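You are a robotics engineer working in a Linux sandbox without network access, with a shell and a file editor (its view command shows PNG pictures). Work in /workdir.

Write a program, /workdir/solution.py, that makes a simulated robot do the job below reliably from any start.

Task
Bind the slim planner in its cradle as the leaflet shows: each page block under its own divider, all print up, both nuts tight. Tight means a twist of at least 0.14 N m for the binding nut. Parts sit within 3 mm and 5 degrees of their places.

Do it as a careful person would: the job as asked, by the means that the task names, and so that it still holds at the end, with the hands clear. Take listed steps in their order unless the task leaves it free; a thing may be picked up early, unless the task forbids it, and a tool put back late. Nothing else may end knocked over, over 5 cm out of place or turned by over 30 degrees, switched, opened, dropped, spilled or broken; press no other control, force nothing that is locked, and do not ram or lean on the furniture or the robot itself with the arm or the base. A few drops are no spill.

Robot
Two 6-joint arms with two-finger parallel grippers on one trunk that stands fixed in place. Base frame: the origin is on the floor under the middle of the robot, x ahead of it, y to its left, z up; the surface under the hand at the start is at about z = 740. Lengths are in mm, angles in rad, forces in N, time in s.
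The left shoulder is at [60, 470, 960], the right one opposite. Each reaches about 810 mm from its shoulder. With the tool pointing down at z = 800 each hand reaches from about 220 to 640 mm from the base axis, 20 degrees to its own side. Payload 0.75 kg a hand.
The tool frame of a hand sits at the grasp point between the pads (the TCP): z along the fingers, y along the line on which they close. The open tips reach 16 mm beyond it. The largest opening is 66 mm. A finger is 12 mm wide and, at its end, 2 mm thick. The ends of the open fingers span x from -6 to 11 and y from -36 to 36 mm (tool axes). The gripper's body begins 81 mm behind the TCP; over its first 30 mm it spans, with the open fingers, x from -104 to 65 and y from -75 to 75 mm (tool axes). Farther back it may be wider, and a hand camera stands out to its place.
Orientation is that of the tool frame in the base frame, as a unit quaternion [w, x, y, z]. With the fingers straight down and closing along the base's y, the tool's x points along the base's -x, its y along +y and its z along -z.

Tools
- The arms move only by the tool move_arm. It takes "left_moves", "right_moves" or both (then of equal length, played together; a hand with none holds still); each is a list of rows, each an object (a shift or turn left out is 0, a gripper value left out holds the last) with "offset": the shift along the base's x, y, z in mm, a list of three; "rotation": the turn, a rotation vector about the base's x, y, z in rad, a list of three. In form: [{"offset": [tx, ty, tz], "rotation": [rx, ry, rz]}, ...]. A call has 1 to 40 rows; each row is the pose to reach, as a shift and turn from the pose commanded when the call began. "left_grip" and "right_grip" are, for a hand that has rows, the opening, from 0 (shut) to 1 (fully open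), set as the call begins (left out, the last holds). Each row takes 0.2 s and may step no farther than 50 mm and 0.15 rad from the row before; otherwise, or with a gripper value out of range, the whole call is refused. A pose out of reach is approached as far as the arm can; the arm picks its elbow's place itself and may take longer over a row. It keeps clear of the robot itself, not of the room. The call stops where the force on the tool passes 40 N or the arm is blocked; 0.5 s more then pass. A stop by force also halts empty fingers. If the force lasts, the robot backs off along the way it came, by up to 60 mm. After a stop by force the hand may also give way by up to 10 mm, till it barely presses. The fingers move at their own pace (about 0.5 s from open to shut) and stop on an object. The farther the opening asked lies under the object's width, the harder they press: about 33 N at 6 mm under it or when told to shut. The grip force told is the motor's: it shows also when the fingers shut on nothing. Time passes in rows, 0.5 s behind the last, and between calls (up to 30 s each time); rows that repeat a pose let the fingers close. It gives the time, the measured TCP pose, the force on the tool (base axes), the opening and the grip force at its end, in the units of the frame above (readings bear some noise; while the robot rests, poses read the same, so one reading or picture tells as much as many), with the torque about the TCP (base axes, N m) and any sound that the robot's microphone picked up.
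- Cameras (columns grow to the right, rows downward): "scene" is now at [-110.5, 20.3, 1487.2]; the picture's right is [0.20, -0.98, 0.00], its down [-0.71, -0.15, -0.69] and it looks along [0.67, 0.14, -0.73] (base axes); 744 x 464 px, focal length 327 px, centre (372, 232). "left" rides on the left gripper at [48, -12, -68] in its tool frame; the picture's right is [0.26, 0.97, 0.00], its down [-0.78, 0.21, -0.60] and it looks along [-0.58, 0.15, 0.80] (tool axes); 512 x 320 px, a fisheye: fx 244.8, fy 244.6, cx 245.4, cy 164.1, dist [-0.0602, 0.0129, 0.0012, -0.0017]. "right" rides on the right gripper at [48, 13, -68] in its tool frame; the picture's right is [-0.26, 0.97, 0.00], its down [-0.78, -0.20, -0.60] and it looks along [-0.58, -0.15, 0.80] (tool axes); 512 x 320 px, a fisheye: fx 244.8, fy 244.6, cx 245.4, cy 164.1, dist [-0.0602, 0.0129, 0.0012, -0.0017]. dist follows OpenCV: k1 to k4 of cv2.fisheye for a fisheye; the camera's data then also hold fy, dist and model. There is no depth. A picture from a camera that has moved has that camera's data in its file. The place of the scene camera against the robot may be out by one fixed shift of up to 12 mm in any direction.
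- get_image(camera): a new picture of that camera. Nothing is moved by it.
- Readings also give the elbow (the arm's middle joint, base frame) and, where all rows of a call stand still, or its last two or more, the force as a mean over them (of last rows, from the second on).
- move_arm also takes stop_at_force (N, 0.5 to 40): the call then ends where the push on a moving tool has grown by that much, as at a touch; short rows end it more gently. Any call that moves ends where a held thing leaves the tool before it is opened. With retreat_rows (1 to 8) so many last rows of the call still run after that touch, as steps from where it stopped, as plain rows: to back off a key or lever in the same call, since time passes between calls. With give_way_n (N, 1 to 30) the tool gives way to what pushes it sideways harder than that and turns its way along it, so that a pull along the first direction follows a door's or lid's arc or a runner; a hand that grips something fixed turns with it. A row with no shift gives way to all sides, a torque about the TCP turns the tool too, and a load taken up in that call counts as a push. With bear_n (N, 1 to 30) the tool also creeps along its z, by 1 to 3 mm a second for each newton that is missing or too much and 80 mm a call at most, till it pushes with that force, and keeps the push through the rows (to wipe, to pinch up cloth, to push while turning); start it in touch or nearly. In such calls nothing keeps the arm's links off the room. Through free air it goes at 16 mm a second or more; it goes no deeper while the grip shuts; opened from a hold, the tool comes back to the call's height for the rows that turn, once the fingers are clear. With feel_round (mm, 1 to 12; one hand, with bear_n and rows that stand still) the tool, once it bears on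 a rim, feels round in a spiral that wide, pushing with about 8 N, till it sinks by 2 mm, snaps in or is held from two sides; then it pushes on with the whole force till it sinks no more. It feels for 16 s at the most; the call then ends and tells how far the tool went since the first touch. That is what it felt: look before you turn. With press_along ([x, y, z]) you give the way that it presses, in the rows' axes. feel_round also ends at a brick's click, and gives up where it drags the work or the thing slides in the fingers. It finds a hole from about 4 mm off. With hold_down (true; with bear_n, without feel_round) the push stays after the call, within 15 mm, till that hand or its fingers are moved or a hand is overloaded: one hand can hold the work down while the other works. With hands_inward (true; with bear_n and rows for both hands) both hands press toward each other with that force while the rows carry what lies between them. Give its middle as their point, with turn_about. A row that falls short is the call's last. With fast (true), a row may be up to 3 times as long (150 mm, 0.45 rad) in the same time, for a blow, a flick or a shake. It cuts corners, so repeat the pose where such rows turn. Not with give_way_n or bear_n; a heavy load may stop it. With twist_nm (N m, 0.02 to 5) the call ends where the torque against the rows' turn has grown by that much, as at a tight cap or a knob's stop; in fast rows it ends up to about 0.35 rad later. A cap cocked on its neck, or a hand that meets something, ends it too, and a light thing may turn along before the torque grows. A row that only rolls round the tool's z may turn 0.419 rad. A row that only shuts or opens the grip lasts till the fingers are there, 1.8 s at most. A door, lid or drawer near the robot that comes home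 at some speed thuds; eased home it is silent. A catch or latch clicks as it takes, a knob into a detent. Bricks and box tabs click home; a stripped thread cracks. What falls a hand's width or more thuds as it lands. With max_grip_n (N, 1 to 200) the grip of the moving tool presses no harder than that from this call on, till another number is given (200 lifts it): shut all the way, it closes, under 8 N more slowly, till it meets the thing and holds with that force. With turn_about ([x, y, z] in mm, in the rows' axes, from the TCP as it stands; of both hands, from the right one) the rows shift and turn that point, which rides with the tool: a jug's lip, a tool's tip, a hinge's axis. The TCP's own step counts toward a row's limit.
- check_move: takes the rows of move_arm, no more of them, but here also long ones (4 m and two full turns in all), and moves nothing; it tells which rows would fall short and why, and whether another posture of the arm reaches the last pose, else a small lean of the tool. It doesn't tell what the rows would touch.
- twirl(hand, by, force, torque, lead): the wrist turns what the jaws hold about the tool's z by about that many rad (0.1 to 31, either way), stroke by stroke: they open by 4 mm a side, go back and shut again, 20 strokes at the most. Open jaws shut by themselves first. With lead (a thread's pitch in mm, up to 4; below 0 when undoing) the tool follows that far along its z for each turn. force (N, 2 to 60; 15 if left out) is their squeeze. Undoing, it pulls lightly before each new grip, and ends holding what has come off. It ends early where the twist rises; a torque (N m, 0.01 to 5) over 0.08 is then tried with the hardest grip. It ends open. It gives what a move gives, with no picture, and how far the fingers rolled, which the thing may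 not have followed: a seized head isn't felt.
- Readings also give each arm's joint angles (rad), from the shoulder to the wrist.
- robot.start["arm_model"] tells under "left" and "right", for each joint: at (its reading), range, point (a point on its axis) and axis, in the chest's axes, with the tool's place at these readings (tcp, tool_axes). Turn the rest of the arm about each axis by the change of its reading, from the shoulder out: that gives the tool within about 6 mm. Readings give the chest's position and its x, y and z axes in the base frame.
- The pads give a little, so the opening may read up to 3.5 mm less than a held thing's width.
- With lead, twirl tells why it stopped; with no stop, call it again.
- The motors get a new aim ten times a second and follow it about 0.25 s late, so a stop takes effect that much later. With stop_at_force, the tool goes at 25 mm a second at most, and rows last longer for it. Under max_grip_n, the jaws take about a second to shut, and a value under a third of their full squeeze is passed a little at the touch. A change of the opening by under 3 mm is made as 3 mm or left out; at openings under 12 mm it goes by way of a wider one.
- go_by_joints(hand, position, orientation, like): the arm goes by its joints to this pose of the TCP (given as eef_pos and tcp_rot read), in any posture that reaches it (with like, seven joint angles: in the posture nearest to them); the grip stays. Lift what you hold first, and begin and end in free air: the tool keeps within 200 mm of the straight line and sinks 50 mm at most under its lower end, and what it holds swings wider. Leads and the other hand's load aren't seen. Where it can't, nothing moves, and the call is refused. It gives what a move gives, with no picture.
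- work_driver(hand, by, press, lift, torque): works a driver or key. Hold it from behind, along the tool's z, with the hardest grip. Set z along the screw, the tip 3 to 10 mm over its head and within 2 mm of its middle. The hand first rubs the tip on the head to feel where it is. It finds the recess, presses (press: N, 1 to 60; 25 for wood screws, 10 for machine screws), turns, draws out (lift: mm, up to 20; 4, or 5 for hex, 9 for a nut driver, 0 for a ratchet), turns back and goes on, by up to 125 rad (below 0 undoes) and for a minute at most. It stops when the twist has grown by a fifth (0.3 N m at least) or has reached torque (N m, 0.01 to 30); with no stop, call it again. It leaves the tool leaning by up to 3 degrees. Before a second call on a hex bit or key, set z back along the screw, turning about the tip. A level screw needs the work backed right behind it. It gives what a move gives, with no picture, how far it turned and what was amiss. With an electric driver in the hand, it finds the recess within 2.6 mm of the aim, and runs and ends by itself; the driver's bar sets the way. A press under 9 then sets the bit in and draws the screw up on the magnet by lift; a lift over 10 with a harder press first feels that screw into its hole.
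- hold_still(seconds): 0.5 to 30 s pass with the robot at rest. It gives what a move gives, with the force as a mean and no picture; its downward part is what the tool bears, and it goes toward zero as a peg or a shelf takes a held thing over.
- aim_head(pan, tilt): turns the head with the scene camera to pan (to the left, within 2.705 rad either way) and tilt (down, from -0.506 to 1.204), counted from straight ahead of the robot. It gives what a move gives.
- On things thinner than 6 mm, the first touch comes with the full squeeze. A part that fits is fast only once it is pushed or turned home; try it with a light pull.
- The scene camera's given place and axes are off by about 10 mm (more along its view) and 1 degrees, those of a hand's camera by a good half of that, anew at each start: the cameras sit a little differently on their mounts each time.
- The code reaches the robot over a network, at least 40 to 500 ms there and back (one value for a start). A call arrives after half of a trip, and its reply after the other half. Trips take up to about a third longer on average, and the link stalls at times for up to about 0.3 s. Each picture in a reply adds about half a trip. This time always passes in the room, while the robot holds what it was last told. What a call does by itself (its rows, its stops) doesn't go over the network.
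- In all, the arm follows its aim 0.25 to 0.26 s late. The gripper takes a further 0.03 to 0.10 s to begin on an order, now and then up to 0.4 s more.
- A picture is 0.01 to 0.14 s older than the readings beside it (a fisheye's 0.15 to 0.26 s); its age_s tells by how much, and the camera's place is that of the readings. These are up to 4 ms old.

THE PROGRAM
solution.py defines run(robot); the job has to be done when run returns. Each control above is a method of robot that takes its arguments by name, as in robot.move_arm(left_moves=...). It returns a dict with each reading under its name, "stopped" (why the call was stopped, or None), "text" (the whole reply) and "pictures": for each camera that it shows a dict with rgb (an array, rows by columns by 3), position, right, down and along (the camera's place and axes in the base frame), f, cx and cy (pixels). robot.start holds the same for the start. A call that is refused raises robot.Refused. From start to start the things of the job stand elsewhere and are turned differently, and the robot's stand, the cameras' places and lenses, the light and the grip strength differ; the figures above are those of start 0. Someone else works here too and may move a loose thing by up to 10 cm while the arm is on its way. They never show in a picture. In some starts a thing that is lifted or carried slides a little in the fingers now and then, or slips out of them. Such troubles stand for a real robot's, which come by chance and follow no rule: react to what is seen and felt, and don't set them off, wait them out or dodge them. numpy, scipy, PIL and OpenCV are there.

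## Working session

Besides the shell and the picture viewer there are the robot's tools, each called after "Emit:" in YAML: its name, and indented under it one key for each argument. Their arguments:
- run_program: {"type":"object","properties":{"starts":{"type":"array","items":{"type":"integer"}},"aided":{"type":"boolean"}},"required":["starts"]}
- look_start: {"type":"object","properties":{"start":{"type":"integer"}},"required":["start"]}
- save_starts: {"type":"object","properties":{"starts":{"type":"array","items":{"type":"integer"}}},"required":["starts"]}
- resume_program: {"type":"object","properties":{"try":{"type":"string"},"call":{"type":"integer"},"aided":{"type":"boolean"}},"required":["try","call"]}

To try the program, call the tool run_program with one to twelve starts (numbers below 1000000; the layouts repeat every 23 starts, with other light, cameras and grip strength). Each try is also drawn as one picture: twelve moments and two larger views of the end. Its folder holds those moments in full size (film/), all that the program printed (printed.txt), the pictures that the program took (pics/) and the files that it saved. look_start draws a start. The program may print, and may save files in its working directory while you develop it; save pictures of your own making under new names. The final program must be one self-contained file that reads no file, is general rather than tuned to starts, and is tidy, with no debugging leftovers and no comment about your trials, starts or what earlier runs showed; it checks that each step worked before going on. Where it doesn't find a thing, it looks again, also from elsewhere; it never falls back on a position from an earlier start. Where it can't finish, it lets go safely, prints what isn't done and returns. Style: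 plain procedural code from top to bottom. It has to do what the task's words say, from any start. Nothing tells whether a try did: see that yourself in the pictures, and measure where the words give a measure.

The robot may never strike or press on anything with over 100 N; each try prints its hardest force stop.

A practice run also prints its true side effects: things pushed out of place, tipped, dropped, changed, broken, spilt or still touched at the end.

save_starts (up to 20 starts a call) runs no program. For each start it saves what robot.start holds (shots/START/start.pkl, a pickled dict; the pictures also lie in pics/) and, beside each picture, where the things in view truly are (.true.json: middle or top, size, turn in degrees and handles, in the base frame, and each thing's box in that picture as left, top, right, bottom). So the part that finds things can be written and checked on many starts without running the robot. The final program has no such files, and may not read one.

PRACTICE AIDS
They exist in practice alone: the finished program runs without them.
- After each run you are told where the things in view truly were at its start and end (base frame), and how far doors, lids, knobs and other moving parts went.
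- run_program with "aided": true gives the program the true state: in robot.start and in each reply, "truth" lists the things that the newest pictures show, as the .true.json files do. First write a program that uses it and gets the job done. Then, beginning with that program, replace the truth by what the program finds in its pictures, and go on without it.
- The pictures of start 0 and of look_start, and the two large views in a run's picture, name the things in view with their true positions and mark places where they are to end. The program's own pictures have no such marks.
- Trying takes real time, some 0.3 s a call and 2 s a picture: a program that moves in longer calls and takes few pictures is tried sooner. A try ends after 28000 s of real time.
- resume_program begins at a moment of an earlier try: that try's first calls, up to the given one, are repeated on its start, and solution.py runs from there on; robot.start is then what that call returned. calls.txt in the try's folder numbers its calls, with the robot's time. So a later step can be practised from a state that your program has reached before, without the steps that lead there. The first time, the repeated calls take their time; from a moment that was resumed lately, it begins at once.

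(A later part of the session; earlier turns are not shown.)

```bash
cd /workdir && cat src/c_sight.py
```

```text
# ---------------------------------------------------------------- pictures

HUES = dict(pink=(353, 22, 0.28), yellow=(50, 14, 0.52), green=(106, 28, 0.3), teal=(173, 20, 0.38), blue=(212, 16, 0.27))
PAINTS = dict(pink=(230, 100, 120), yellow=(250, 210, 40), green=(80, 190, 60), teal=(20, 130, 115), blue=(90, 150, 220))
FINGER_HULL = np.array([[-1.2, 0, 15.6], [8.6, 0, 15.6], [8.6, 2, 15.6], [-1.2, 2, 15.6], [-9, 2, -6], [-18, 3, -40],
                        [-20, 3, -75], [13, 0, -40], [15, -1, -75], [14, 13, -10], [24, 26, -40], [26, 40, -75]])


def project(view, points):
    """The pixels of points given in the camera's axes."""
    lens = view.lens
    if 'dist' not in lens:
        return points[..., :2] / np.maximum(points[..., 2:], 1) * lens['f'] + [lens['cx'], lens['cy']]
    radius = np.hypot(points[..., 0], points[..., 1]) + 1e-9
    angle = np.arctan2(radius, points[..., 2])
    bent = angle * np.polyval([*lens['dist'][::-1], 1], np.minimum(angle, 1.5) ** 2)
    return points[..., :2] * (bent / radius)[..., None] * [lens['f'], lens['fy']] + [lens['cx'], lens['cy']]


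def sample(image, pixels):
    return map_coordinates(image, [pixels[..., 1], pixels[..., 0]], order=1, cval=0.0)


def colour_map(rgb, colour):
    """How much (0 to 1) each pixel has this colour."""
    hue, saturation, _ = cv2.split(cv2.cvtColor(cv2.GaussianBlur(rgb, (0, 0), 0.7) / 255, cv2.COLOR_RGB2HSV))
    red, green, blue = cv2.split(rgb)
    brightest, dullest = np.max([red, green, blue], axis=0), np.min([red, green, blue], axis=0)
    if colour == 'white':
        return np.clip((dullest - 110) / 50, 0, 1) * (saturation < 0.27)
    if colour == 'brass':
        deep = np.clip((saturation - 0.62) / 0.15, 0, 1) * (np.abs(hue - 38) < 26) * (brightest > 25)
        shining = np.clip((hue - 41) / 4, 0, 1) * (hue < 70) * np.clip((saturation - 0.3) / 0.1, 0, 1) * (brightest > 170)
        glare = np.clip((np.minimum(red, green) - 225) / 15, 0, 1)
        _, patch, extent, _ = cv2.connectedComponentsWithStats(np.uint8(glare > 0))
        return np.max([deep, shining, glare * (extent[:, 2:4].max(axis=1) < 80)[patch]], axis=0)
    middle, spread, least = HUES[colour]
    strength = (brightest - dullest) * (np.abs((hue - middle + 180) % 360 - 180) < spread) * (saturation > least)
    return np.minimum(strength / np.maximum(cv2.dilate(cv2.blur(strength, (3, 3)), np.ones((11, 11))), 30), 1)


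def make_view(picture, camera):
    """A picture with its camera's pose, its map of brass, and the map of where it shows the room."""
    rgb = np.asarray(picture['rgb'], np.float32)
    clear = np.zeros(rgb.shape[:2], np.float32)
    clear[3:-3, 3:-3] = 1
    return SimpleNamespace(lens=picture, rgb=rgb, camera=camera, clear=clear, brass=colour_map(rgb, 'brass'))


def look(arm):
    """A view from a hand's camera once that has come to rest, with the fingers and the lens's rim masked."""
    order(arm, 'hold_still', seconds=0.5)
    view = make_view(arm.robot.get_image(camera=arm.name)['pictures'][arm.name], tool_pose(arm) @ arm.mount)
    view.arm, view.joints, view.opening = arm, arm.joints.copy(), arm.opening
    mask_fingers(view)
    return view


def mask_fingers(view):
    rows, columns = np.indices(view.clear.shape)
    view.clear[np.hypot(columns - view.lens['cx'], rows - view.lens['cy']) > 242] = 0
    for side in (-1, 1):
        corners = apply(inverse(view.arm.mount), (FINGER_HULL + [0, view.opening / 2, 0]) * [1, side, 1])
        outline = cv2.convexHull(np.round(project(view, corners)).astype(np.int32))
        cv2.fillPoly(view.clear, [outline], 0)
        cv2.polylines(view.clear, [outline], True, 0, 7)


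# ---------------------------------------------------------------- fitting outlines to edges

def find_edges(view, image, pose, points, along, outward, window, least):
    """Where a grey image falls, or a coloured one changes, most steeply across an outline, given in the camera's axes by pose.

    Gives the pixels, the directions across the outline, and which of the points were found."""
    pixels = project(view, apply(pose, points))
    tangent = project(view, apply(pose, points + 0.1 * along)) - pixels
    across = tangent[:, ::-1] * [1, -1] / (np.linalg.norm(tangent, axis=1, keepdims=True) + 1e-9)
    across *= np.sign(np.sum(across * (project(view, apply(pose, points + 0.1 * outward)) - pixels), axis=1))[:, None]
    steps = np.arange(-window - 3, window + 3.01, 0.25)
    profiles = [sample(layer, pixels[:, None] + across[:, None] * steps[:, None]) for layer in np.atleast_3d(image).transpose(2, 0, 1)]
    fall = -4 * gaussian_filter1d(profiles, 3, axis=2, order=1, mode='nearest')
    fall = fall[0] if len(fall) == 1 else np.linalg.norm(fall, axis=0)
    each, peak = np.arange(len(points)), fall[:, 12:-12].argmax(axis=1) + 12
    before, top, after = fall[each, peak - 1], fall[each, peak], fall[each, peak + 1]
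    found = (top > least) & (top >= before) & (top >= after)
    finer = np.clip((after - before) / (2 * (2 * top - before - after) + 1e-9), -1, 1)
    return pixels + across * (steps[peak] + finer / 4)[:, None], across, found


def misses(view, pose, points, edges, across):
    return np.sum((edges - project(view, apply(pose, points))) * across, axis=1)


def solve(residuals, start, sigma, soft, rounds=6):
    """Robust least squares, with the unknowns held to about sigma round zero.

    Gives the unknowns, the residuals, and the information that the residuals hold on the unknowns."""
    unknowns, sigma = np.array(start, float), np.array(sigma, float)
    for _ in range(rounds):
        now = residuals(unknowns)
        slope = np.array([residuals(unknowns + 1e-5 * unit) - now for unit in np.eye(len(sigma))]).T / 1e-5
        weighted = slope / (1 + (now / soft) ** 2)[:, None]
        information = weighted.T @ slope
        unknowns -= np.linalg.solve(information + np.diag(sigma ** -2), weighted.T @ now + unknowns / sigma ** 2)
    return unknowns, residuals(unknowns), information


def finger_outline(opening):
    """Points on the fingers' outline as the hand's camera sees it, with their directions along it and outward."""
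    rows = [([x, 0, 15.6], [1, 0, 0], [0, 0, 1]) for x in np.linspace(1.3, 6.1, 4)]
    rows += [([-1.2 - 0.36 * t, 0.1 * t, 15.6 - t], [-0.36, 0.1, -1], [-1, -0.3, 0]) for t in np.arange(2, 26, 2)]
    rows += [([8.6 + 0.2 * t, 1.96 + 0.43 * t, 15.6 - t], [0.2, 0.43, -1], [0.5, 1, 0.5]) for t in np.arange(2, 20, 1.5)]
    one = np.array(rows, float)
    one[:, 0, 1] += opening / 2
    return np.concatenate([one, one * [1, -1, 1]]).transpose(1, 0, 2)


def fit_mount(arm, views):
    """Finds how the camera sits on the hand from views of the fingers at several openings; tells whether it did."""
    outlines = [finger_outline(view.opening) for view in views]
    images = [-view.rgb.mean(axis=2) for view in views]
    best = None
    for start in itertools.product((0, -6, 6), (0, -6, 6), (0, -8, 8)):
        change = np.r_[start, 0, 0, 0]
        for window in (16, 10, 5, 2.5):
            edges = [find_edges(view, image, inverse(arm.mount @ twist(change)), *outline, window, 12)
                     for view, image, outline in zip(views, images, outlines)]

            def residuals(six):
                pose = inverse(arm.mount @ twist(six))
                return np.concatenate([misses(view, pose, outline[0], pixels, across)[found] / 0.5
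                                       for view, outline, (pixels, across, found) in zip(views, outlines, edges)])

            change, left, information = solve(residuals, change, [8] * 3 + [0.01] * 3, window / 3)
        share = np.sum(np.abs(left) < 1.2) / sum(len(outline[0]) for outline in outlines)
        if best is None or share > best[0]:
            best = share, change, information
        if share > 0.8:
            break
    if best[0] < 0.6:
        return False
    arm.finger_fit = arm.mount = arm.mount @ twist(best[1])
    arm.finger_weight = weigher(best[2], [0.1] * 3 + [0.0005] * 3, [8] * 3 + [0.01] * 3)
    return True


def weigher(information, floor, ceiling):
    """The matrix that turns errors into standard deviations, which are kept between floor and ceiling."""
    spread = np.linalg.inv(information + np.diag(np.power(ceiling, -2.0))) + np.diag(np.square(floor))
    return np.linalg.inv(np.linalg.cholesky(spread))


# ---------------------------------------------------------------- the sheets
# A sheet's pose lies in the middle of its printed face, with x along it and y toward its holes.

POST_SPAN, HOLE_RADIUS, POST_HEIGHT = 100.0, 3.25, 48.0
PAGE = (-71.0, 61.0, -24.2, 10.8)
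TAB_LENGTH, TAB_WIDTH = 34.0, 8.0


def oblong(left, right, low, high):
    """Points on an oblong's sides, each with its outward direction."""
    rows = [([x, y, 0], [0, out, 0]) for y, out in ((low, -1), (high, 1)) for x in np.arange(left + 4, right - 3.9, 3.5)]
    return rows + [([x, y, 0], [out, 0, 0]) for x, out in ((left, -1), (right, 1)) for y in np.arange(low + 3, high - 2.9, 2.5)]


def make_sheet(name, colour, size, tab=None):
    length, width, thickness = size
    holes = np.array([[x, 21.0 if 'cover' in name else 17.5, 0.0] for x in (-POST_SPAN / 2, POST_SPAN / 2)])
    spokes = [turn('z', angle)[:3, 0] for angle in np.arange(14) * np.pi / 7]
    features = {'rim': oblong(-length / 2, length / 2, -width / 2, width / 2)}
    if tab is not None:
        features['rim'] = [(at, out) for at, out in features['rim'] if out[1] >= 0 or abs(at[0] - tab) > TAB_LENGTH / 2 + 3]
    if 'block' in name:
        features = {'rim': [(at, out) for at, out in features['rim'] if out[1] >= 0], 'page': oblong(*PAGE)}
    if name != 'back cover':
        features['hole'] = [(hole + HOLE_RADIUS * spoke, -spoke) for hole in holes for spoke in spokes]
    points, outward = np.array(sum(features.values(), []), float).transpose(1, 0, 2)
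    kind = np.array([kind for kind, rows in features.items() for _ in rows])
    return SimpleNamespace(name=name, colour=colour, length=length, width=width, thickness=thickness, tab=tab, holes=holes,
                           points=points, outward=outward, kind=kind, pose=None)


def leaflet_order():
    """The sheets from the bottom of the planner to its top."""
    sheets = [make_sheet('back cover', 'teal', (156, 60, 3))]
    for colour, tab in (('pink', -54), ('yellow', -18), ('green', 18), ('blue', 54)):
        sheets += [make_sheet(colour + ' block', colour, (148, 51, 7)), make_sheet(colour + ' divider', colour, (148, 51, 2), tab)]
    return sheets + [make_sheet('front cover', 'teal', (156, 60, 3))]


def pattern(sheet, x, y):
    """How much the sheet's colour, and white, speak for it at these places of its face."""
    beyond = np.maximum(np.abs(x) - sheet.length / 2, np.abs(y) - sheet.width / 2)
    if sheet.tab is not None:
        beyond = np.minimum(beyond, np.maximum(np.abs(x - sheet.tab) - TAB_LENGTH / 2, np.abs(y + sheet.width / 2) - TAB_WIDTH))
    colour = np.clip(-beyond, -1, 1) * (beyond < 9)
    colour[np.hypot(np.abs(x) - POST_SPAN / 2, y - sheet.holes[0, 1]) < HOLE_RADIUS] = -4
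    if 'block' not in sheet.name:
        return {sheet.colour: colour, 'white': np.minimum(colour, 0)}
    page = (x > PAGE[0]) & (x < PAGE[1]) & (y > PAGE[2]) & (y < PAGE[3])
    return {sheet.colour: np.where(page, -0.7, np.where(colour > 0, 2 * colour, colour)), 'white': np.where(page, 0.7, -0.3 * np.abs(colour))}


def search(view, sheet, guess, reach, swing, allowed=None):
    """The pose in the plane of guess, within reach (mm) and swing (rad), that suits the sheet's colours best, and how well (0 to 1).

    With allowed, only those places count for which it gives true."""
    cell, half = (2.0, 46) if reach < 150 else (3.0, 31)
    count = int(reach / cell) + half
    x, y = np.meshgrid(*[np.arange(-count, count + 1) * cell] * 2, indexing='ij')
    places = apply(guess, np.stack([x, y, 0 * x], axis=-1))
    pixels = project(view, apply(inverse(view.camera), places))
    clear = sample(view.clear, pixels) * (allowed(places) if allowed else True)
    middle = np.s_[count - half:count + half + 1, count - half:count + half + 1]
    maps, best = {}, (-np.inf,)
    for angle in np.linspace(-swing, swing, 2 * int(swing / 0.06) + 1):
        cos, sin = np.cos(angle), np.sin(angle)
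        weights = pattern(sheet, cos * x[middle] + sin * y[middle], cos * y[middle] - sin * x[middle])
        maps = maps or {name: sample(colour_map(view.rgb, name), pixels) * clear for name in weights}
        score = sum(cv2.matchTemplate(maps[name], weight.astype(np.float32), cv2.TM_CCORR) for name, weight in weights.items())
        i, j = np.unravel_index(score.argmax(), score.shape)
        if score[i, j] > best[0]:
            best = score[i, j], i, j, angle, sum(np.maximum(weight, 0) for weight in weights.values())
    score, i, j, angle, wanted = best
    seen = max(np.sum(wanted * clear[i:i + 2 * half + 1, j:j + 2 * half + 1]), 0.45 * wanted.sum())
    return guess @ shift(x[i + half, 0], y[0, j + half]) @ turn('z', angle), score / seen


def contrast(view, sheet):
    """An image in which the sheet is bright against its holes and what lies round it."""
    if sheet.name == 'front cover':
        return view.rgb[..., 1] - np.minimum(view.rgb[..., 0], view.rgb[..., 2])
    paint = np.subtract(PAINTS[sheet.colour], np.mean(PAINTS[sheet.colour]))
    return view.rgb @ np.float32(paint / np.linalg.norm(paint))


def fit_sheet(view, sheet, guess, sigma, windows=(9, 5, 3, 2)):
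    """Fits the sheet's outline and holes, with its pose held to about sigma (in its own axes) round guess.

    Gives the pose, the share of the outline in view that agrees, the same for the holes, and the information on the pose."""
    start, change, on_page = inverse(view.camera) @ guess, np.zeros(7), sheet.kind == 'page'
    along = np.cross(sheet.outward, [0, 0, 1])
    layers = [(~on_page, contrast(view, sheet))] + [(on_page, view.rgb.min(axis=2))] * int(on_page.any())
    pixels, across, found = np.zeros((len(along), 2)), np.zeros((len(along), 2)), np.zeros(len(along), bool)
    for window in windows:
        pose = start @ twist(change)
        for own, image in layers:
            pixels[own], across[own], found[own] = find_edges(view, image, pose, sheet.points[own], along[own],
                                                              sheet.outward[own], window, 4)
        expected = project(view, apply(pose, sheet.points))
        flank = -misses(view, pose, sheet.points - [0, 0, sheet.thickness], expected, across)
        shown = (sample(view.clear, expected) > 0.99) & ((flank < 0.7) | (sheet.kind != 'rim'))
        used = shown & found

        def residuals(seven):
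            return (misses(view, start @ twist(seven), sheet.points[used], pixels[used], across[used]) - seven[6]) / 0.5

        change, left, information = solve(residuals, change, [*sigma, 0.3], window / 2.5)
    good = np.zeros(len(used), bool)
    good[used] = np.abs(left) < 1.8
    information = information[:6, :6] - np.outer(information[6, :6], information[6, :6]) / (information[6, 6] + 0.3 ** -2)
    return SimpleNamespace(pose=guess @ twist(change), share=good.sum() / max(shown.sum(), 0.4 * len(shown)),
                           holes=np.sum(good & (sheet.kind == 'hole')) / 28, information=information)


def covers(thing, places, margin=0.0):
    """Which of the places lie over or under a flat, oblong thing."""
    return (np.abs(apply(inverse(thing.pose), places)[..., :2]) < np.add([thing.length / 2, thing.width / 2], margin)).all(axis=-1)


def sight(view, sheet, guess, reach, swing, sigma, allowed=None, least=0.7):
    """Searches for a sheet and fits it, either way round. Gives the fit, or None if the view does not show it well."""
    pose, score = search(view, sheet, guess, reach, swing, allowed)
    if score < 0.35:
        return None
    fits = [fit_sheet(view, sheet, pose @ turn('z', angle), sigma) for angle in (0, np.pi)]
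    fit = fits[1] if fits[1].holes > fits[0].holes + 0.3 else fits[0]
    return fit if fit.share > least else None


def see_mat(view, mat):
    """Brings the pose of the board's dark mat up to date from those of its edges that a view shows close by."""
    points, outward = np.array(oblong(-mat.length / 2, mat.length / 2, -mat.width / 2, mat.width / 2)).transpose(1, 0, 2)
    start, change = inverse(view.camera) @ mat.pose, np.zeros(3)
    for window in (20, 8, 3):
        pose = start @ shift(*change[:2]) @ turn('z', change[2])
        pixels, across, found = find_edges(view, -view.rgb[..., 0], pose, points, np.cross(outward, [0, 0, 1]), outward, window, 12)
        used = found & (sample(view.clear, pixels) > 0.99) & (np.linalg.norm(apply(pose, points), axis=1) < 230)

        def residuals(three):
            return misses(view, start @ shift(*three[:2]) @ turn('z', three[2]), points[used], pixels[used], across[used]) / 1.5

        change, _, _ = solve(residuals, change, [4, 4, 0.01], window / 8)
    mat.pose = mat.pose @ shift(*change[:2]) @ turn('z', change[2])


# ---------------------------------------------------------------- the nuts
# A nut's pose lies in its middle, with z along its bore.

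NUT_RADIUS, NUT_HEIGHT, BORE_RADIUS = 10.0, 10.0, 2.5
SPOKES = np.array([turn('z', angle)[:3, 0] for angle in np.arange(28) * np.pi / 14])


def brass_spots(view, middle, reach, allowed=None):
    """The places within reach of middle where the view shows a patch of brass of a nut's size, the likeliest first."""
    x, y = np.meshgrid(*[np.arange(-reach - 20, reach + 20.1, 2.0)] * 2, indexing='ij')
    places = np.stack([x, y, 0 * x], axis=-1) + middle
    pixels = project(view, apply(inverse(view.camera), places))
    brass = sample(view.brass * view.clear, pixels) * (allowed(places) if allowed else True)
    radius = 2.0 * np.hypot(*np.indices((21, 21)) - 10)
    disc, ring = radius < NUT_RADIUS, (radius > 15) & (radius < 21)
    score = cv2.filter2D(np.float32(brass), -1, disc / disc.sum() - 1.5 * ring / ring.sum())
    peaks = (score > 0.2) & (score == cv2.dilate(score, np.ones((11, 11))))
    return places[peaks][np.argsort(-score[peaks])]


def nut_outline(view, pose):
    """Points on the edges that a nut shows to a view, with their directions along and outward, and which are the bore's."""
    eye = apply(inverse(pose), view.camera[:3, 3])
    up, toward = np.array([0, 0, np.sign(eye[2])]), eye * [1, 1, 0] / np.hypot(*eye[:2])
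    sides = SPOKES[(SPOKES @ eye - NUT_RADIUS) > 0.12 * np.linalg.norm(eye)]
    rings = [(SPOKES, NUT_RADIUS, 1), (sides, NUT_RADIUS, -1), (SPOKES[::2] if abs(eye[2]) > 0.3 * np.linalg.norm(eye) else [], BORE_RADIUS, 1)]
    rows = [(radius * spoke + face * up * NUT_HEIGHT / 2, np.cross(spoke, up), spoke + face * up)
            for spokes, radius, face in rings for spoke in spokes]
    bore = np.arange(len(rows)) >= len(SPOKES) + len(sides)
    if np.hypot(*eye[:2]) > 0.5 * np.linalg.norm(eye):
        angle = np.arccos(NUT_RADIUS / np.hypot(*eye[:2]))
        flanks = [apply(turn('z', side * angle), toward) for side in (-1, 1)]
        rows += [(NUT_RADIUS * flank + z * up, up, flank) for flank in flanks for z in (-2.5, 0, 2.5)]
    return *np.array(rows).transpose(1, 0, 2), np.r_[bore, np.zeros(len(rows) - len(bore), bool)]


def fit_nut(view, guess, sigma, windows=(4, 2.5, 1.5)):
    """Fits a nut's edges, with its pose held to about sigma (in its own axes) round guess.

    Gives the pose, and the share of the edges in view that agrees."""
    start, change, image = inverse(view.camera) @ guess, np.zeros(7), np.dstack([view.rgb, 60 * view.brass])
    for window in windows:
        points, along, outward, bore = nut_outline(view, guess @ twist(change))
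        pixels, across, found = find_edges(view, image, start @ twist(change), points, along, outward, window, 5)
        shown = sample(view.clear, pixels) > 0.99
        used = shown & found

        def residuals(seven):
            return (misses(view, start @ twist(seven), points[used], pixels[used], across[used]) - seven[6] * bore[used]) / 0.5

        change, left, _ = solve(residuals, change, [*sigma, 0.5], window / 2, rounds=4)
    return SimpleNamespace(pose=guess @ twist(change), share=np.sum(np.abs(left) < 1.5) / max(shown.sum(), 0.5 * len(shown)))


def silhouette(view, pose, margin):
    """Evenly spread pixels on the silhouette of a nut that is larger by margin all round."""
    rims = [(NUT_RADIUS + margin) * SPOKES + [0, 0, face * (NUT_HEIGHT / 2 + margin)] for face in (-1, 1)]
    hull = cv2.convexHull(np.float32(project(view, apply(inverse(view.camera) @ pose, np.concatenate(rims)))))[:, 0]
    way = np.r_[0, np.cumsum(np.linalg.norm(np.roll(hull, -1, axis=0) - hull, axis=1))]
    return np.transpose([np.interp(np.arange(28) / 28 * way[-1], way[:-1], axis, period=way[-1]) for axis in hull.T])


def nut_likeness(view, pose, shifts=np.zeros(3)):
    """How well (up to 1) the brass in a view fills a nut's silhouette, keeps within it, and leaves its bore dark.

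    With shifts (mm), it gives that for each of them."""
    back = inverse(view.camera)
    moves = (project(view, apply(back, pose[:3, 3] + shifts)) - project(view, apply(back, pose[:3, 3])))[..., None, :]
    inside, outside = (sample(view.brass, moves + silhouette(view, pose, margin)).mean(axis=-1) for margin in (-1.6, 2.0))
    eye = apply(inverse(pose), view.camera[:3, 3])
    face, facing = [0, 0, np.sign(eye[2]) * NUT_HEIGHT / 2], np.clip(abs(eye[2]) / np.linalg.norm(eye) / 0.2 - 1, 0, 1)
    bore, ring = (sample(view.rgb[..., 0], moves + project(view, apply(back @ pose, radius * SPOKES[::2] + face))).mean(axis=-1)
                  for radius in (1.2, 5))
    return (0.9 - 0.2 * facing) * (inside - outside) + 0.3 * facing * (1 - bore / (ring + 1))


def see_nut(view, spot, floor):
    """The pose of a nut near a spot, be it flat, leaning or on edge, on a surface at about this height; or None."""
    ray, guesses = spot - view.camera[:3, 3], []
    shifts = np.array([[x, y, 0] for x in np.arange(-12, 12.1, 1.2) for y in np.arange(-12, 12.1, 1.2) if np.hypot(x, y) < 12.1])
    for lean, count in ((0, 1), (0.55, 12), (1.05, 12), (np.pi / 2, 16)):
        height = floor + NUT_RADIUS * np.sin(lean) + NUT_HEIGHT / 2 * np.cos(lean)
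        middle = shift(*spot + ray * (height - spot[2]) / ray[2])
        poses = [middle @ turn('z', angle) @ turn('y', lean) for angle in np.arange(count) * 2 * np.pi / count]
        likeness = np.array([nut_likeness(view, pose, shifts) for pose in poses])
        guesses += [shift(*shifts[likeness[i].argmax()]) @ poses[i] for i in np.argsort(-likeness.max(axis=1))[:3]]
    fits = [fit_nut(view, guess, [3, 3, 3, *[0.15 if tilt(guess) else 0.002] * 2, 0.001]) for guess in guesses]
    scores = [fit.share + nut_likeness(view, fit.pose) + 0.1 * (tilt(fit.pose) < 0.05) for fit in fits]
    return fits[np.argmax(scores)].pose if max(scores) > 1.28 else None


def see_tip(view, tip):
    """Where the tip of a post lies, from its brass against the cover within 7 mm of this pose; None if it is not seen."""
    x, y = np.meshgrid(*[np.arange(-80, 81) * 0.15] * 2, indexing='ij')
    pixels = project(view, apply(inverse(view.camera) @ tip, np.stack([x, y, 0 * x], axis=-1)))
    brass = np.clip(sample(view.rgb[..., 0] - view.rgb[..., 2], pixels) / 45, 0, 1)
    eye, middle = apply(inverse(tip), view.camera[:3, 3]), np.s_[47:-47, 47:-47]
    off_axis = np.min([np.hypot(x[middle] - share * eye[0], y[middle] - share * eye[1]) for share in np.arange(1, 10) / eye[2]], axis=0)
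    post, ring = off_axis < BORE_RADIUS, (off_axis > BORE_RADIUS) & (off_axis < 4)
    score = cv2.matchTemplate(brass, np.float32(post / post.sum() - ring / ring.sum()), cv2.TM_CCORR)
    i, j = np.unravel_index(score.argmax(), score.shape)
    return tip @ shift(x[i + 33, j + 33], y[i + 33, j + 33]) if score[i, j] > 0.45 else None


def tip_in_bore(view, nut):
    """How bright the middle of the bore is, a little way down, against the nut's face."""
    def brightness(radius, z):
        return sample(view.rgb[..., 0], project(view, apply(inverse(view.camera) @ nut, radius * SPOKES + [0, 0, z]))).mean()

    return brightness(0.7, 0.5) / brightness(4.5, NUT_HEIGHT / 2)


# ---------------------------------------------------------------- calibration

def calibrate(arms, sheets, sightings):
    """Fits the joints' zero errors, the cameras' mounts and the sheets' level poses to all sightings (view, sheet, fit)."""
    measured = [(inverse(fit.pose) @ view.camera, weigher(fit.information / 3, [0.2] * 3 + [0.002] * 3, [30] * 3 + [0.3] * 3))
                for view, _, fit in sightings]
    views = list({id(view): view for view, _, _ in sightings}.values())
    starts = [sheet.pose for sheet in sheets]

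    def residuals(unknowns):
        errors = []
        for arm, own in zip(arms, unknowns[:12 * len(arms)].reshape(-1, 12)):
            arm.zero, arm.mount = own[:6], arm.finger_fit @ twist(own[6:])
            errors.append(arm.finger_weight @ own[6:])
        for sheet, start, own in zip(sheets, starts, unknowns[12 * len(arms):].reshape(-1, 4)):
            sheet.pose = shift(*own[:3]) @ start @ turn('z', own[3])
        for view in views:
            view.camera = forward(view.arm, view.joints + view.arm.zero)[0] @ view.arm.mount
        for (view, sheet, _), (camera, weight) in zip(sightings, measured):
            error = camera @ inverse(view.camera) @ sheet.pose
            rotation = (error[[2, 0, 1], [1, 2, 0]] - error[[1, 2, 0], [2, 0, 1]]) / 2
            errors.append(weight @ np.r_[error[:3, 3], rotation])
        return np.concatenate(errors)

    sigma = ([0.06] * 6 + [8] * 3 + [0.02] * 3) * len(arms) + [40, 40, 10, 0.2] * len(sheets)
    unknowns = np.zeros(len(sigma))
    for soft in (100, 10, 2.5):
        unknowns, left, _ = solve(residuals, unknowns, sigma, soft, rounds=3)
    return left
```

```bash
cd /workdir && cat src/d_setup.py src/g_job.py
```

```text
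# ---------------------------------------------------------------- getting to know the place

TABLE_Z, MAT_Z, SHEET_Z = 740.0, 749.0, 762.0
MAT_LENGTH, MAT_WIDTH, BOARD_RIM = 750.0, 290.0, 5.0
TRAVEL_Z = 875.0
LOOSE = [10, 10, 10, 0.1, 0.1, 0.1]


def resting_pose(arm):
    return shift(390, 420 * arm.side, 950) @ turn('z', 0.4 * arm.side) @ leaning(0.2)


def overview(robot, pan=0.0, tilt_down=0.85):
    """A view from the head."""
    robot.aim_head(pan=pan, tilt=tilt_down)
    picture = robot.get_image(camera='scene')['pictures']['scene']
    camera = shift(*picture['position'])
    camera[:3, :3] = Rotation.from_matrix(np.c_[picture['right'], picture['down'], picture['along']]).as_matrix()
    return make_view(picture, camera)


def find_board(view):
    """The binding board's mat, as the largest dark patch that the table surrounds."""
    x, y = np.meshgrid(np.arange(240, 900, 2.0), np.arange(-560, 560, 2.0), indexing='ij')
    places = np.stack([x, y, 0 * x + MAT_Z], axis=-1)
    light = sample(view.rgb[..., 0] + view.rgb[..., 1], project(view, apply(inverse(view.camera), places)))
    dark = cv2.morphologyEx(np.uint8(light < 0.55 * np.percentile(light, 70)), cv2.MORPH_OPEN, np.ones((3, 3)))
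    count, labels = cv2.connectedComponents(dark, connectivity=4)
    sizes = np.bincount(labels.ravel(), minlength=count)
    sizes[np.r_[0, labels[0], labels[-1], labels[:, 0], labels[:, -1]]] = 0
    if sizes.max() < 12000:
        return None
    middle, size, angle = cv2.minAreaRect(np.float32(places[labels == sizes.argmax()][:, :2]))
    angle = np.radians(angle if size[0] > size[1] else angle + 90)
    return SimpleNamespace(pose=shift(*middle, MAT_Z) @ turn('z', angle), length=MAT_LENGTH, width=MAT_WIDTH)


def find_layout(robot, sheets):
    """Gives the board and sets the sheets' rough poses, from the head's camera."""
    for pan, tilt_down in ((0, 0.85), (0.15, 0.75), (-0.15, 0.95), (0, 0.7)):
        view = overview(robot, pan, tilt_down)
        board, found = find_board(view), []
        for sheet in sheets if board else []:
            sheet.pose, score = search(view, sheet, at_height(board.pose, SHEET_Z), 420, np.pi, lambda places: covers(
                board, places, 25) & ~np.any([covers(other, places) for other in found], axis=0))
            if score > 0.45:
                found.append(sheet)
        if len(found) == len(sheets):
            return board
    raise Trouble('the board with all its sheets is not to be seen')


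def study_fingers(arm):
    """Looks at the fingers against the bare table, to learn how the camera sits."""
    for x, y in ((290, 330), (300, 450), (280, 240)):
        travel(arm, shift(x, y * arm.side, 840) @ turn('z', np.pi) @ leaning(0.43))
        views = []
        for opening in (28, 46, FULL_OPENING):
            set_grip(arm, opening)
            views.append(look(arm))
        if fit_mount(arm, views):
            return
    raise Trouble(f'the {arm.name} camera does not show its fingers')


def reachable(arm, tool, spare=0.12):
    """The pose, drawn toward the shoulder as far as it takes to be within reach, or None."""
    inward = (arm.shoulder - tool[:3, 3]) * [1, 1, 0]
    poses = (shift(*inward * distance / np.linalg.norm(inward)) @ tool for distance in range(0, 240, 3))
    return next((pose for pose in poses if in_reach(arm, pose, spare)), None)


def bearing(arm, pose):
    """The direction from the shoulder to a pose."""
    return np.arctan2(*(pose[:3, 3] - arm.shoulder)[1::-1])


def viewpoint(arm, pose, pitch, roll, yaw):
    """A tool pose whose camera stands over a place, or as near to that as the arm reaches."""
    tool = turn('z', bearing(arm, pose) + arm.side * yaw) @ leaning(pitch, arm.side * roll)
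    return reachable(arm, at_height(shift(*pose[:3, 3] - (tool @ arm.mount)[:3, 3] * 0.7) @ tool, TRAVEL_Z - 10))


def survey(arm, sheets):
    """Views of the sheets on this arm's side, with the wrist held in varied ways."""
    near = sorted(sheets, key=lambda sheet: np.linalg.norm(sheet.pose[:3, 3] - arm.shoulder))[:7]
    near.sort(key=lambda sheet: -arm.side * sheet.pose[1, 3])
    holds = itertools.cycle([(0.55, 0.1, 0.6), (0.15, -0.15, 0.5), (0.4, 0.2, 1.0), (0.55, -0.2, 0.5), (0.25, 0.1, 1.2)])
    views = []
    for sheet, hold in zip(near + near[::-1], holds):
        tool = viewpoint(arm, sheet.pose, *hold)
        if tool is not None:
            travel(arm, tool)
            views.append(look(arm))
    return views


def learn_from(views, arms, sheets):
    """Finds the sheets in the survey's views and calibrates on them; tells whether that worked."""
    for reach, sigma in ((60, LOOSE), (24, LOOSE), (10, np.multiply(LOOSE, 0.3))):
        sightings = [(view, sheet, sight(view, sheet, sheet.pose, reach, 0.15, sigma)) for view in views for sheet in sheets
                     if np.linalg.norm((sheet.pose[:3, 3] - view.camera[:3, 3])[:2]) < 160]
        sightings = [sighting for sighting in sightings if sighting[2]]
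        for sheet in sheets:
            if any(seen is sheet and np.cos(heading(fit.pose) - heading(sheet.pose)) < 0 for _, seen, fit in sightings):
                sheet.pose = sheet.pose @ turn('z', np.pi)
        sightings = [(view, sheet, fit) for view, sheet, fit in sightings if np.cos(heading(fit.pose) - heading(sheet.pose)) > 0]
        errors = calibrate(arms, sheets, sightings)
        if DEBUG: DEBUG(sightings, errors)
    return min(sum(view.arm is arm for view, _, _ in sightings) for arm in arms) >= 8 and np.median(np.abs(errors)) < 1.5
DEBUG = None


def get_ready(work):
    """Finds the board and the sheets, and calibrates both arms on them."""
    sheets, views = leaflet_order(), []
    for arm in work.arms:
        jump(arm, shift(330, 400 * arm.side, 950) @ turn('z', np.pi) @ leaning(0))
    work.board = find_layout(work.robot, sheets)
    for arm in work.arms:
        study_fingers(arm)
        travel(arm, at_height(tool_pose(arm), 920))
        views += survey(arm, sheets)
        travel(arm, resting_pose(arm))
    rough = np.mean([sheet.pose[:3, 3] for sheet in sheets], axis=0)
    if not learn_from(views, work.arms, sheets):
        raise Trouble('the arms could not be calibrated')
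    work.head_fix = shift(*(np.mean([sheet.pose[:3, 3] for sheet in sheets], axis=0) - rough))
    work.board.pose = work.head_fix @ work.board.pose
    work.back, work.loose = sheets[0], sheets[1:]
    work.rests = [sheet.pose @ shift(z=-sheet.thickness) for sheet in work.loose]


# ---------------------------------------------------------------- the job

def prepare(work):
    get_ready(work)
    for arm in work.arms:
        arm.planner = see_planner(work, arm, work.back.pose)
        if arm.planner is None:
            raise Trouble('the back cover is not seen in its cradle')


def tighten(work, post):
    try:
        screw_down(work, post)
    except Trouble as trouble:
        recover(work, trouble)
        put_nut_on(work, post)
        screw_down(work, post)


def persist(work, step, *things):
    """Does a step, and begins it anew up to twice if it goes wrong."""
    for _ in range(2):
        try:
            return step(work, *things)
        except Trouble as trouble:
            recover(work, trouble)
    return step(work, *things)


def bind_planner(work):
    """Does the leaflet's steps in their order, and strikes each off the list of what is left."""
    persist(work, prepare)
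    for sheet in list(work.loose):
        bind_sheet(work, sheet)
        work.left.remove(sheet.name)
    posts = work.back.holes[::-1]
    for post in posts:
        put_nut_on(work, post)
    work.left.remove('putting the nuts on')
    for post in [*posts, posts[0]]:
        persist(work, tighten, post)
    work.left.remove('tightening the nuts')


def run(robot):
    work = SimpleNamespace(robot=robot, arms=[make_arm(robot, name) for name in ('left', 'right')], bound=[], nuts=[],
                           left=[sheet.name for sheet in leaflet_order()[1:]] + ['putting the nuts on', 'tightening the nuts'])
    try:
        bind_planner(work)
        print('The planner is bound.')
    except Trouble as trouble:
        print(f'Stopped: {trouble}. Not done: {", ".join(work.left)}.')
    for arm in work.arms:
        let_go(work, arm)
        try:
            park(arm)
        except Trouble as trouble:
            print(f'The hand stays where it is: {trouble}.')
```

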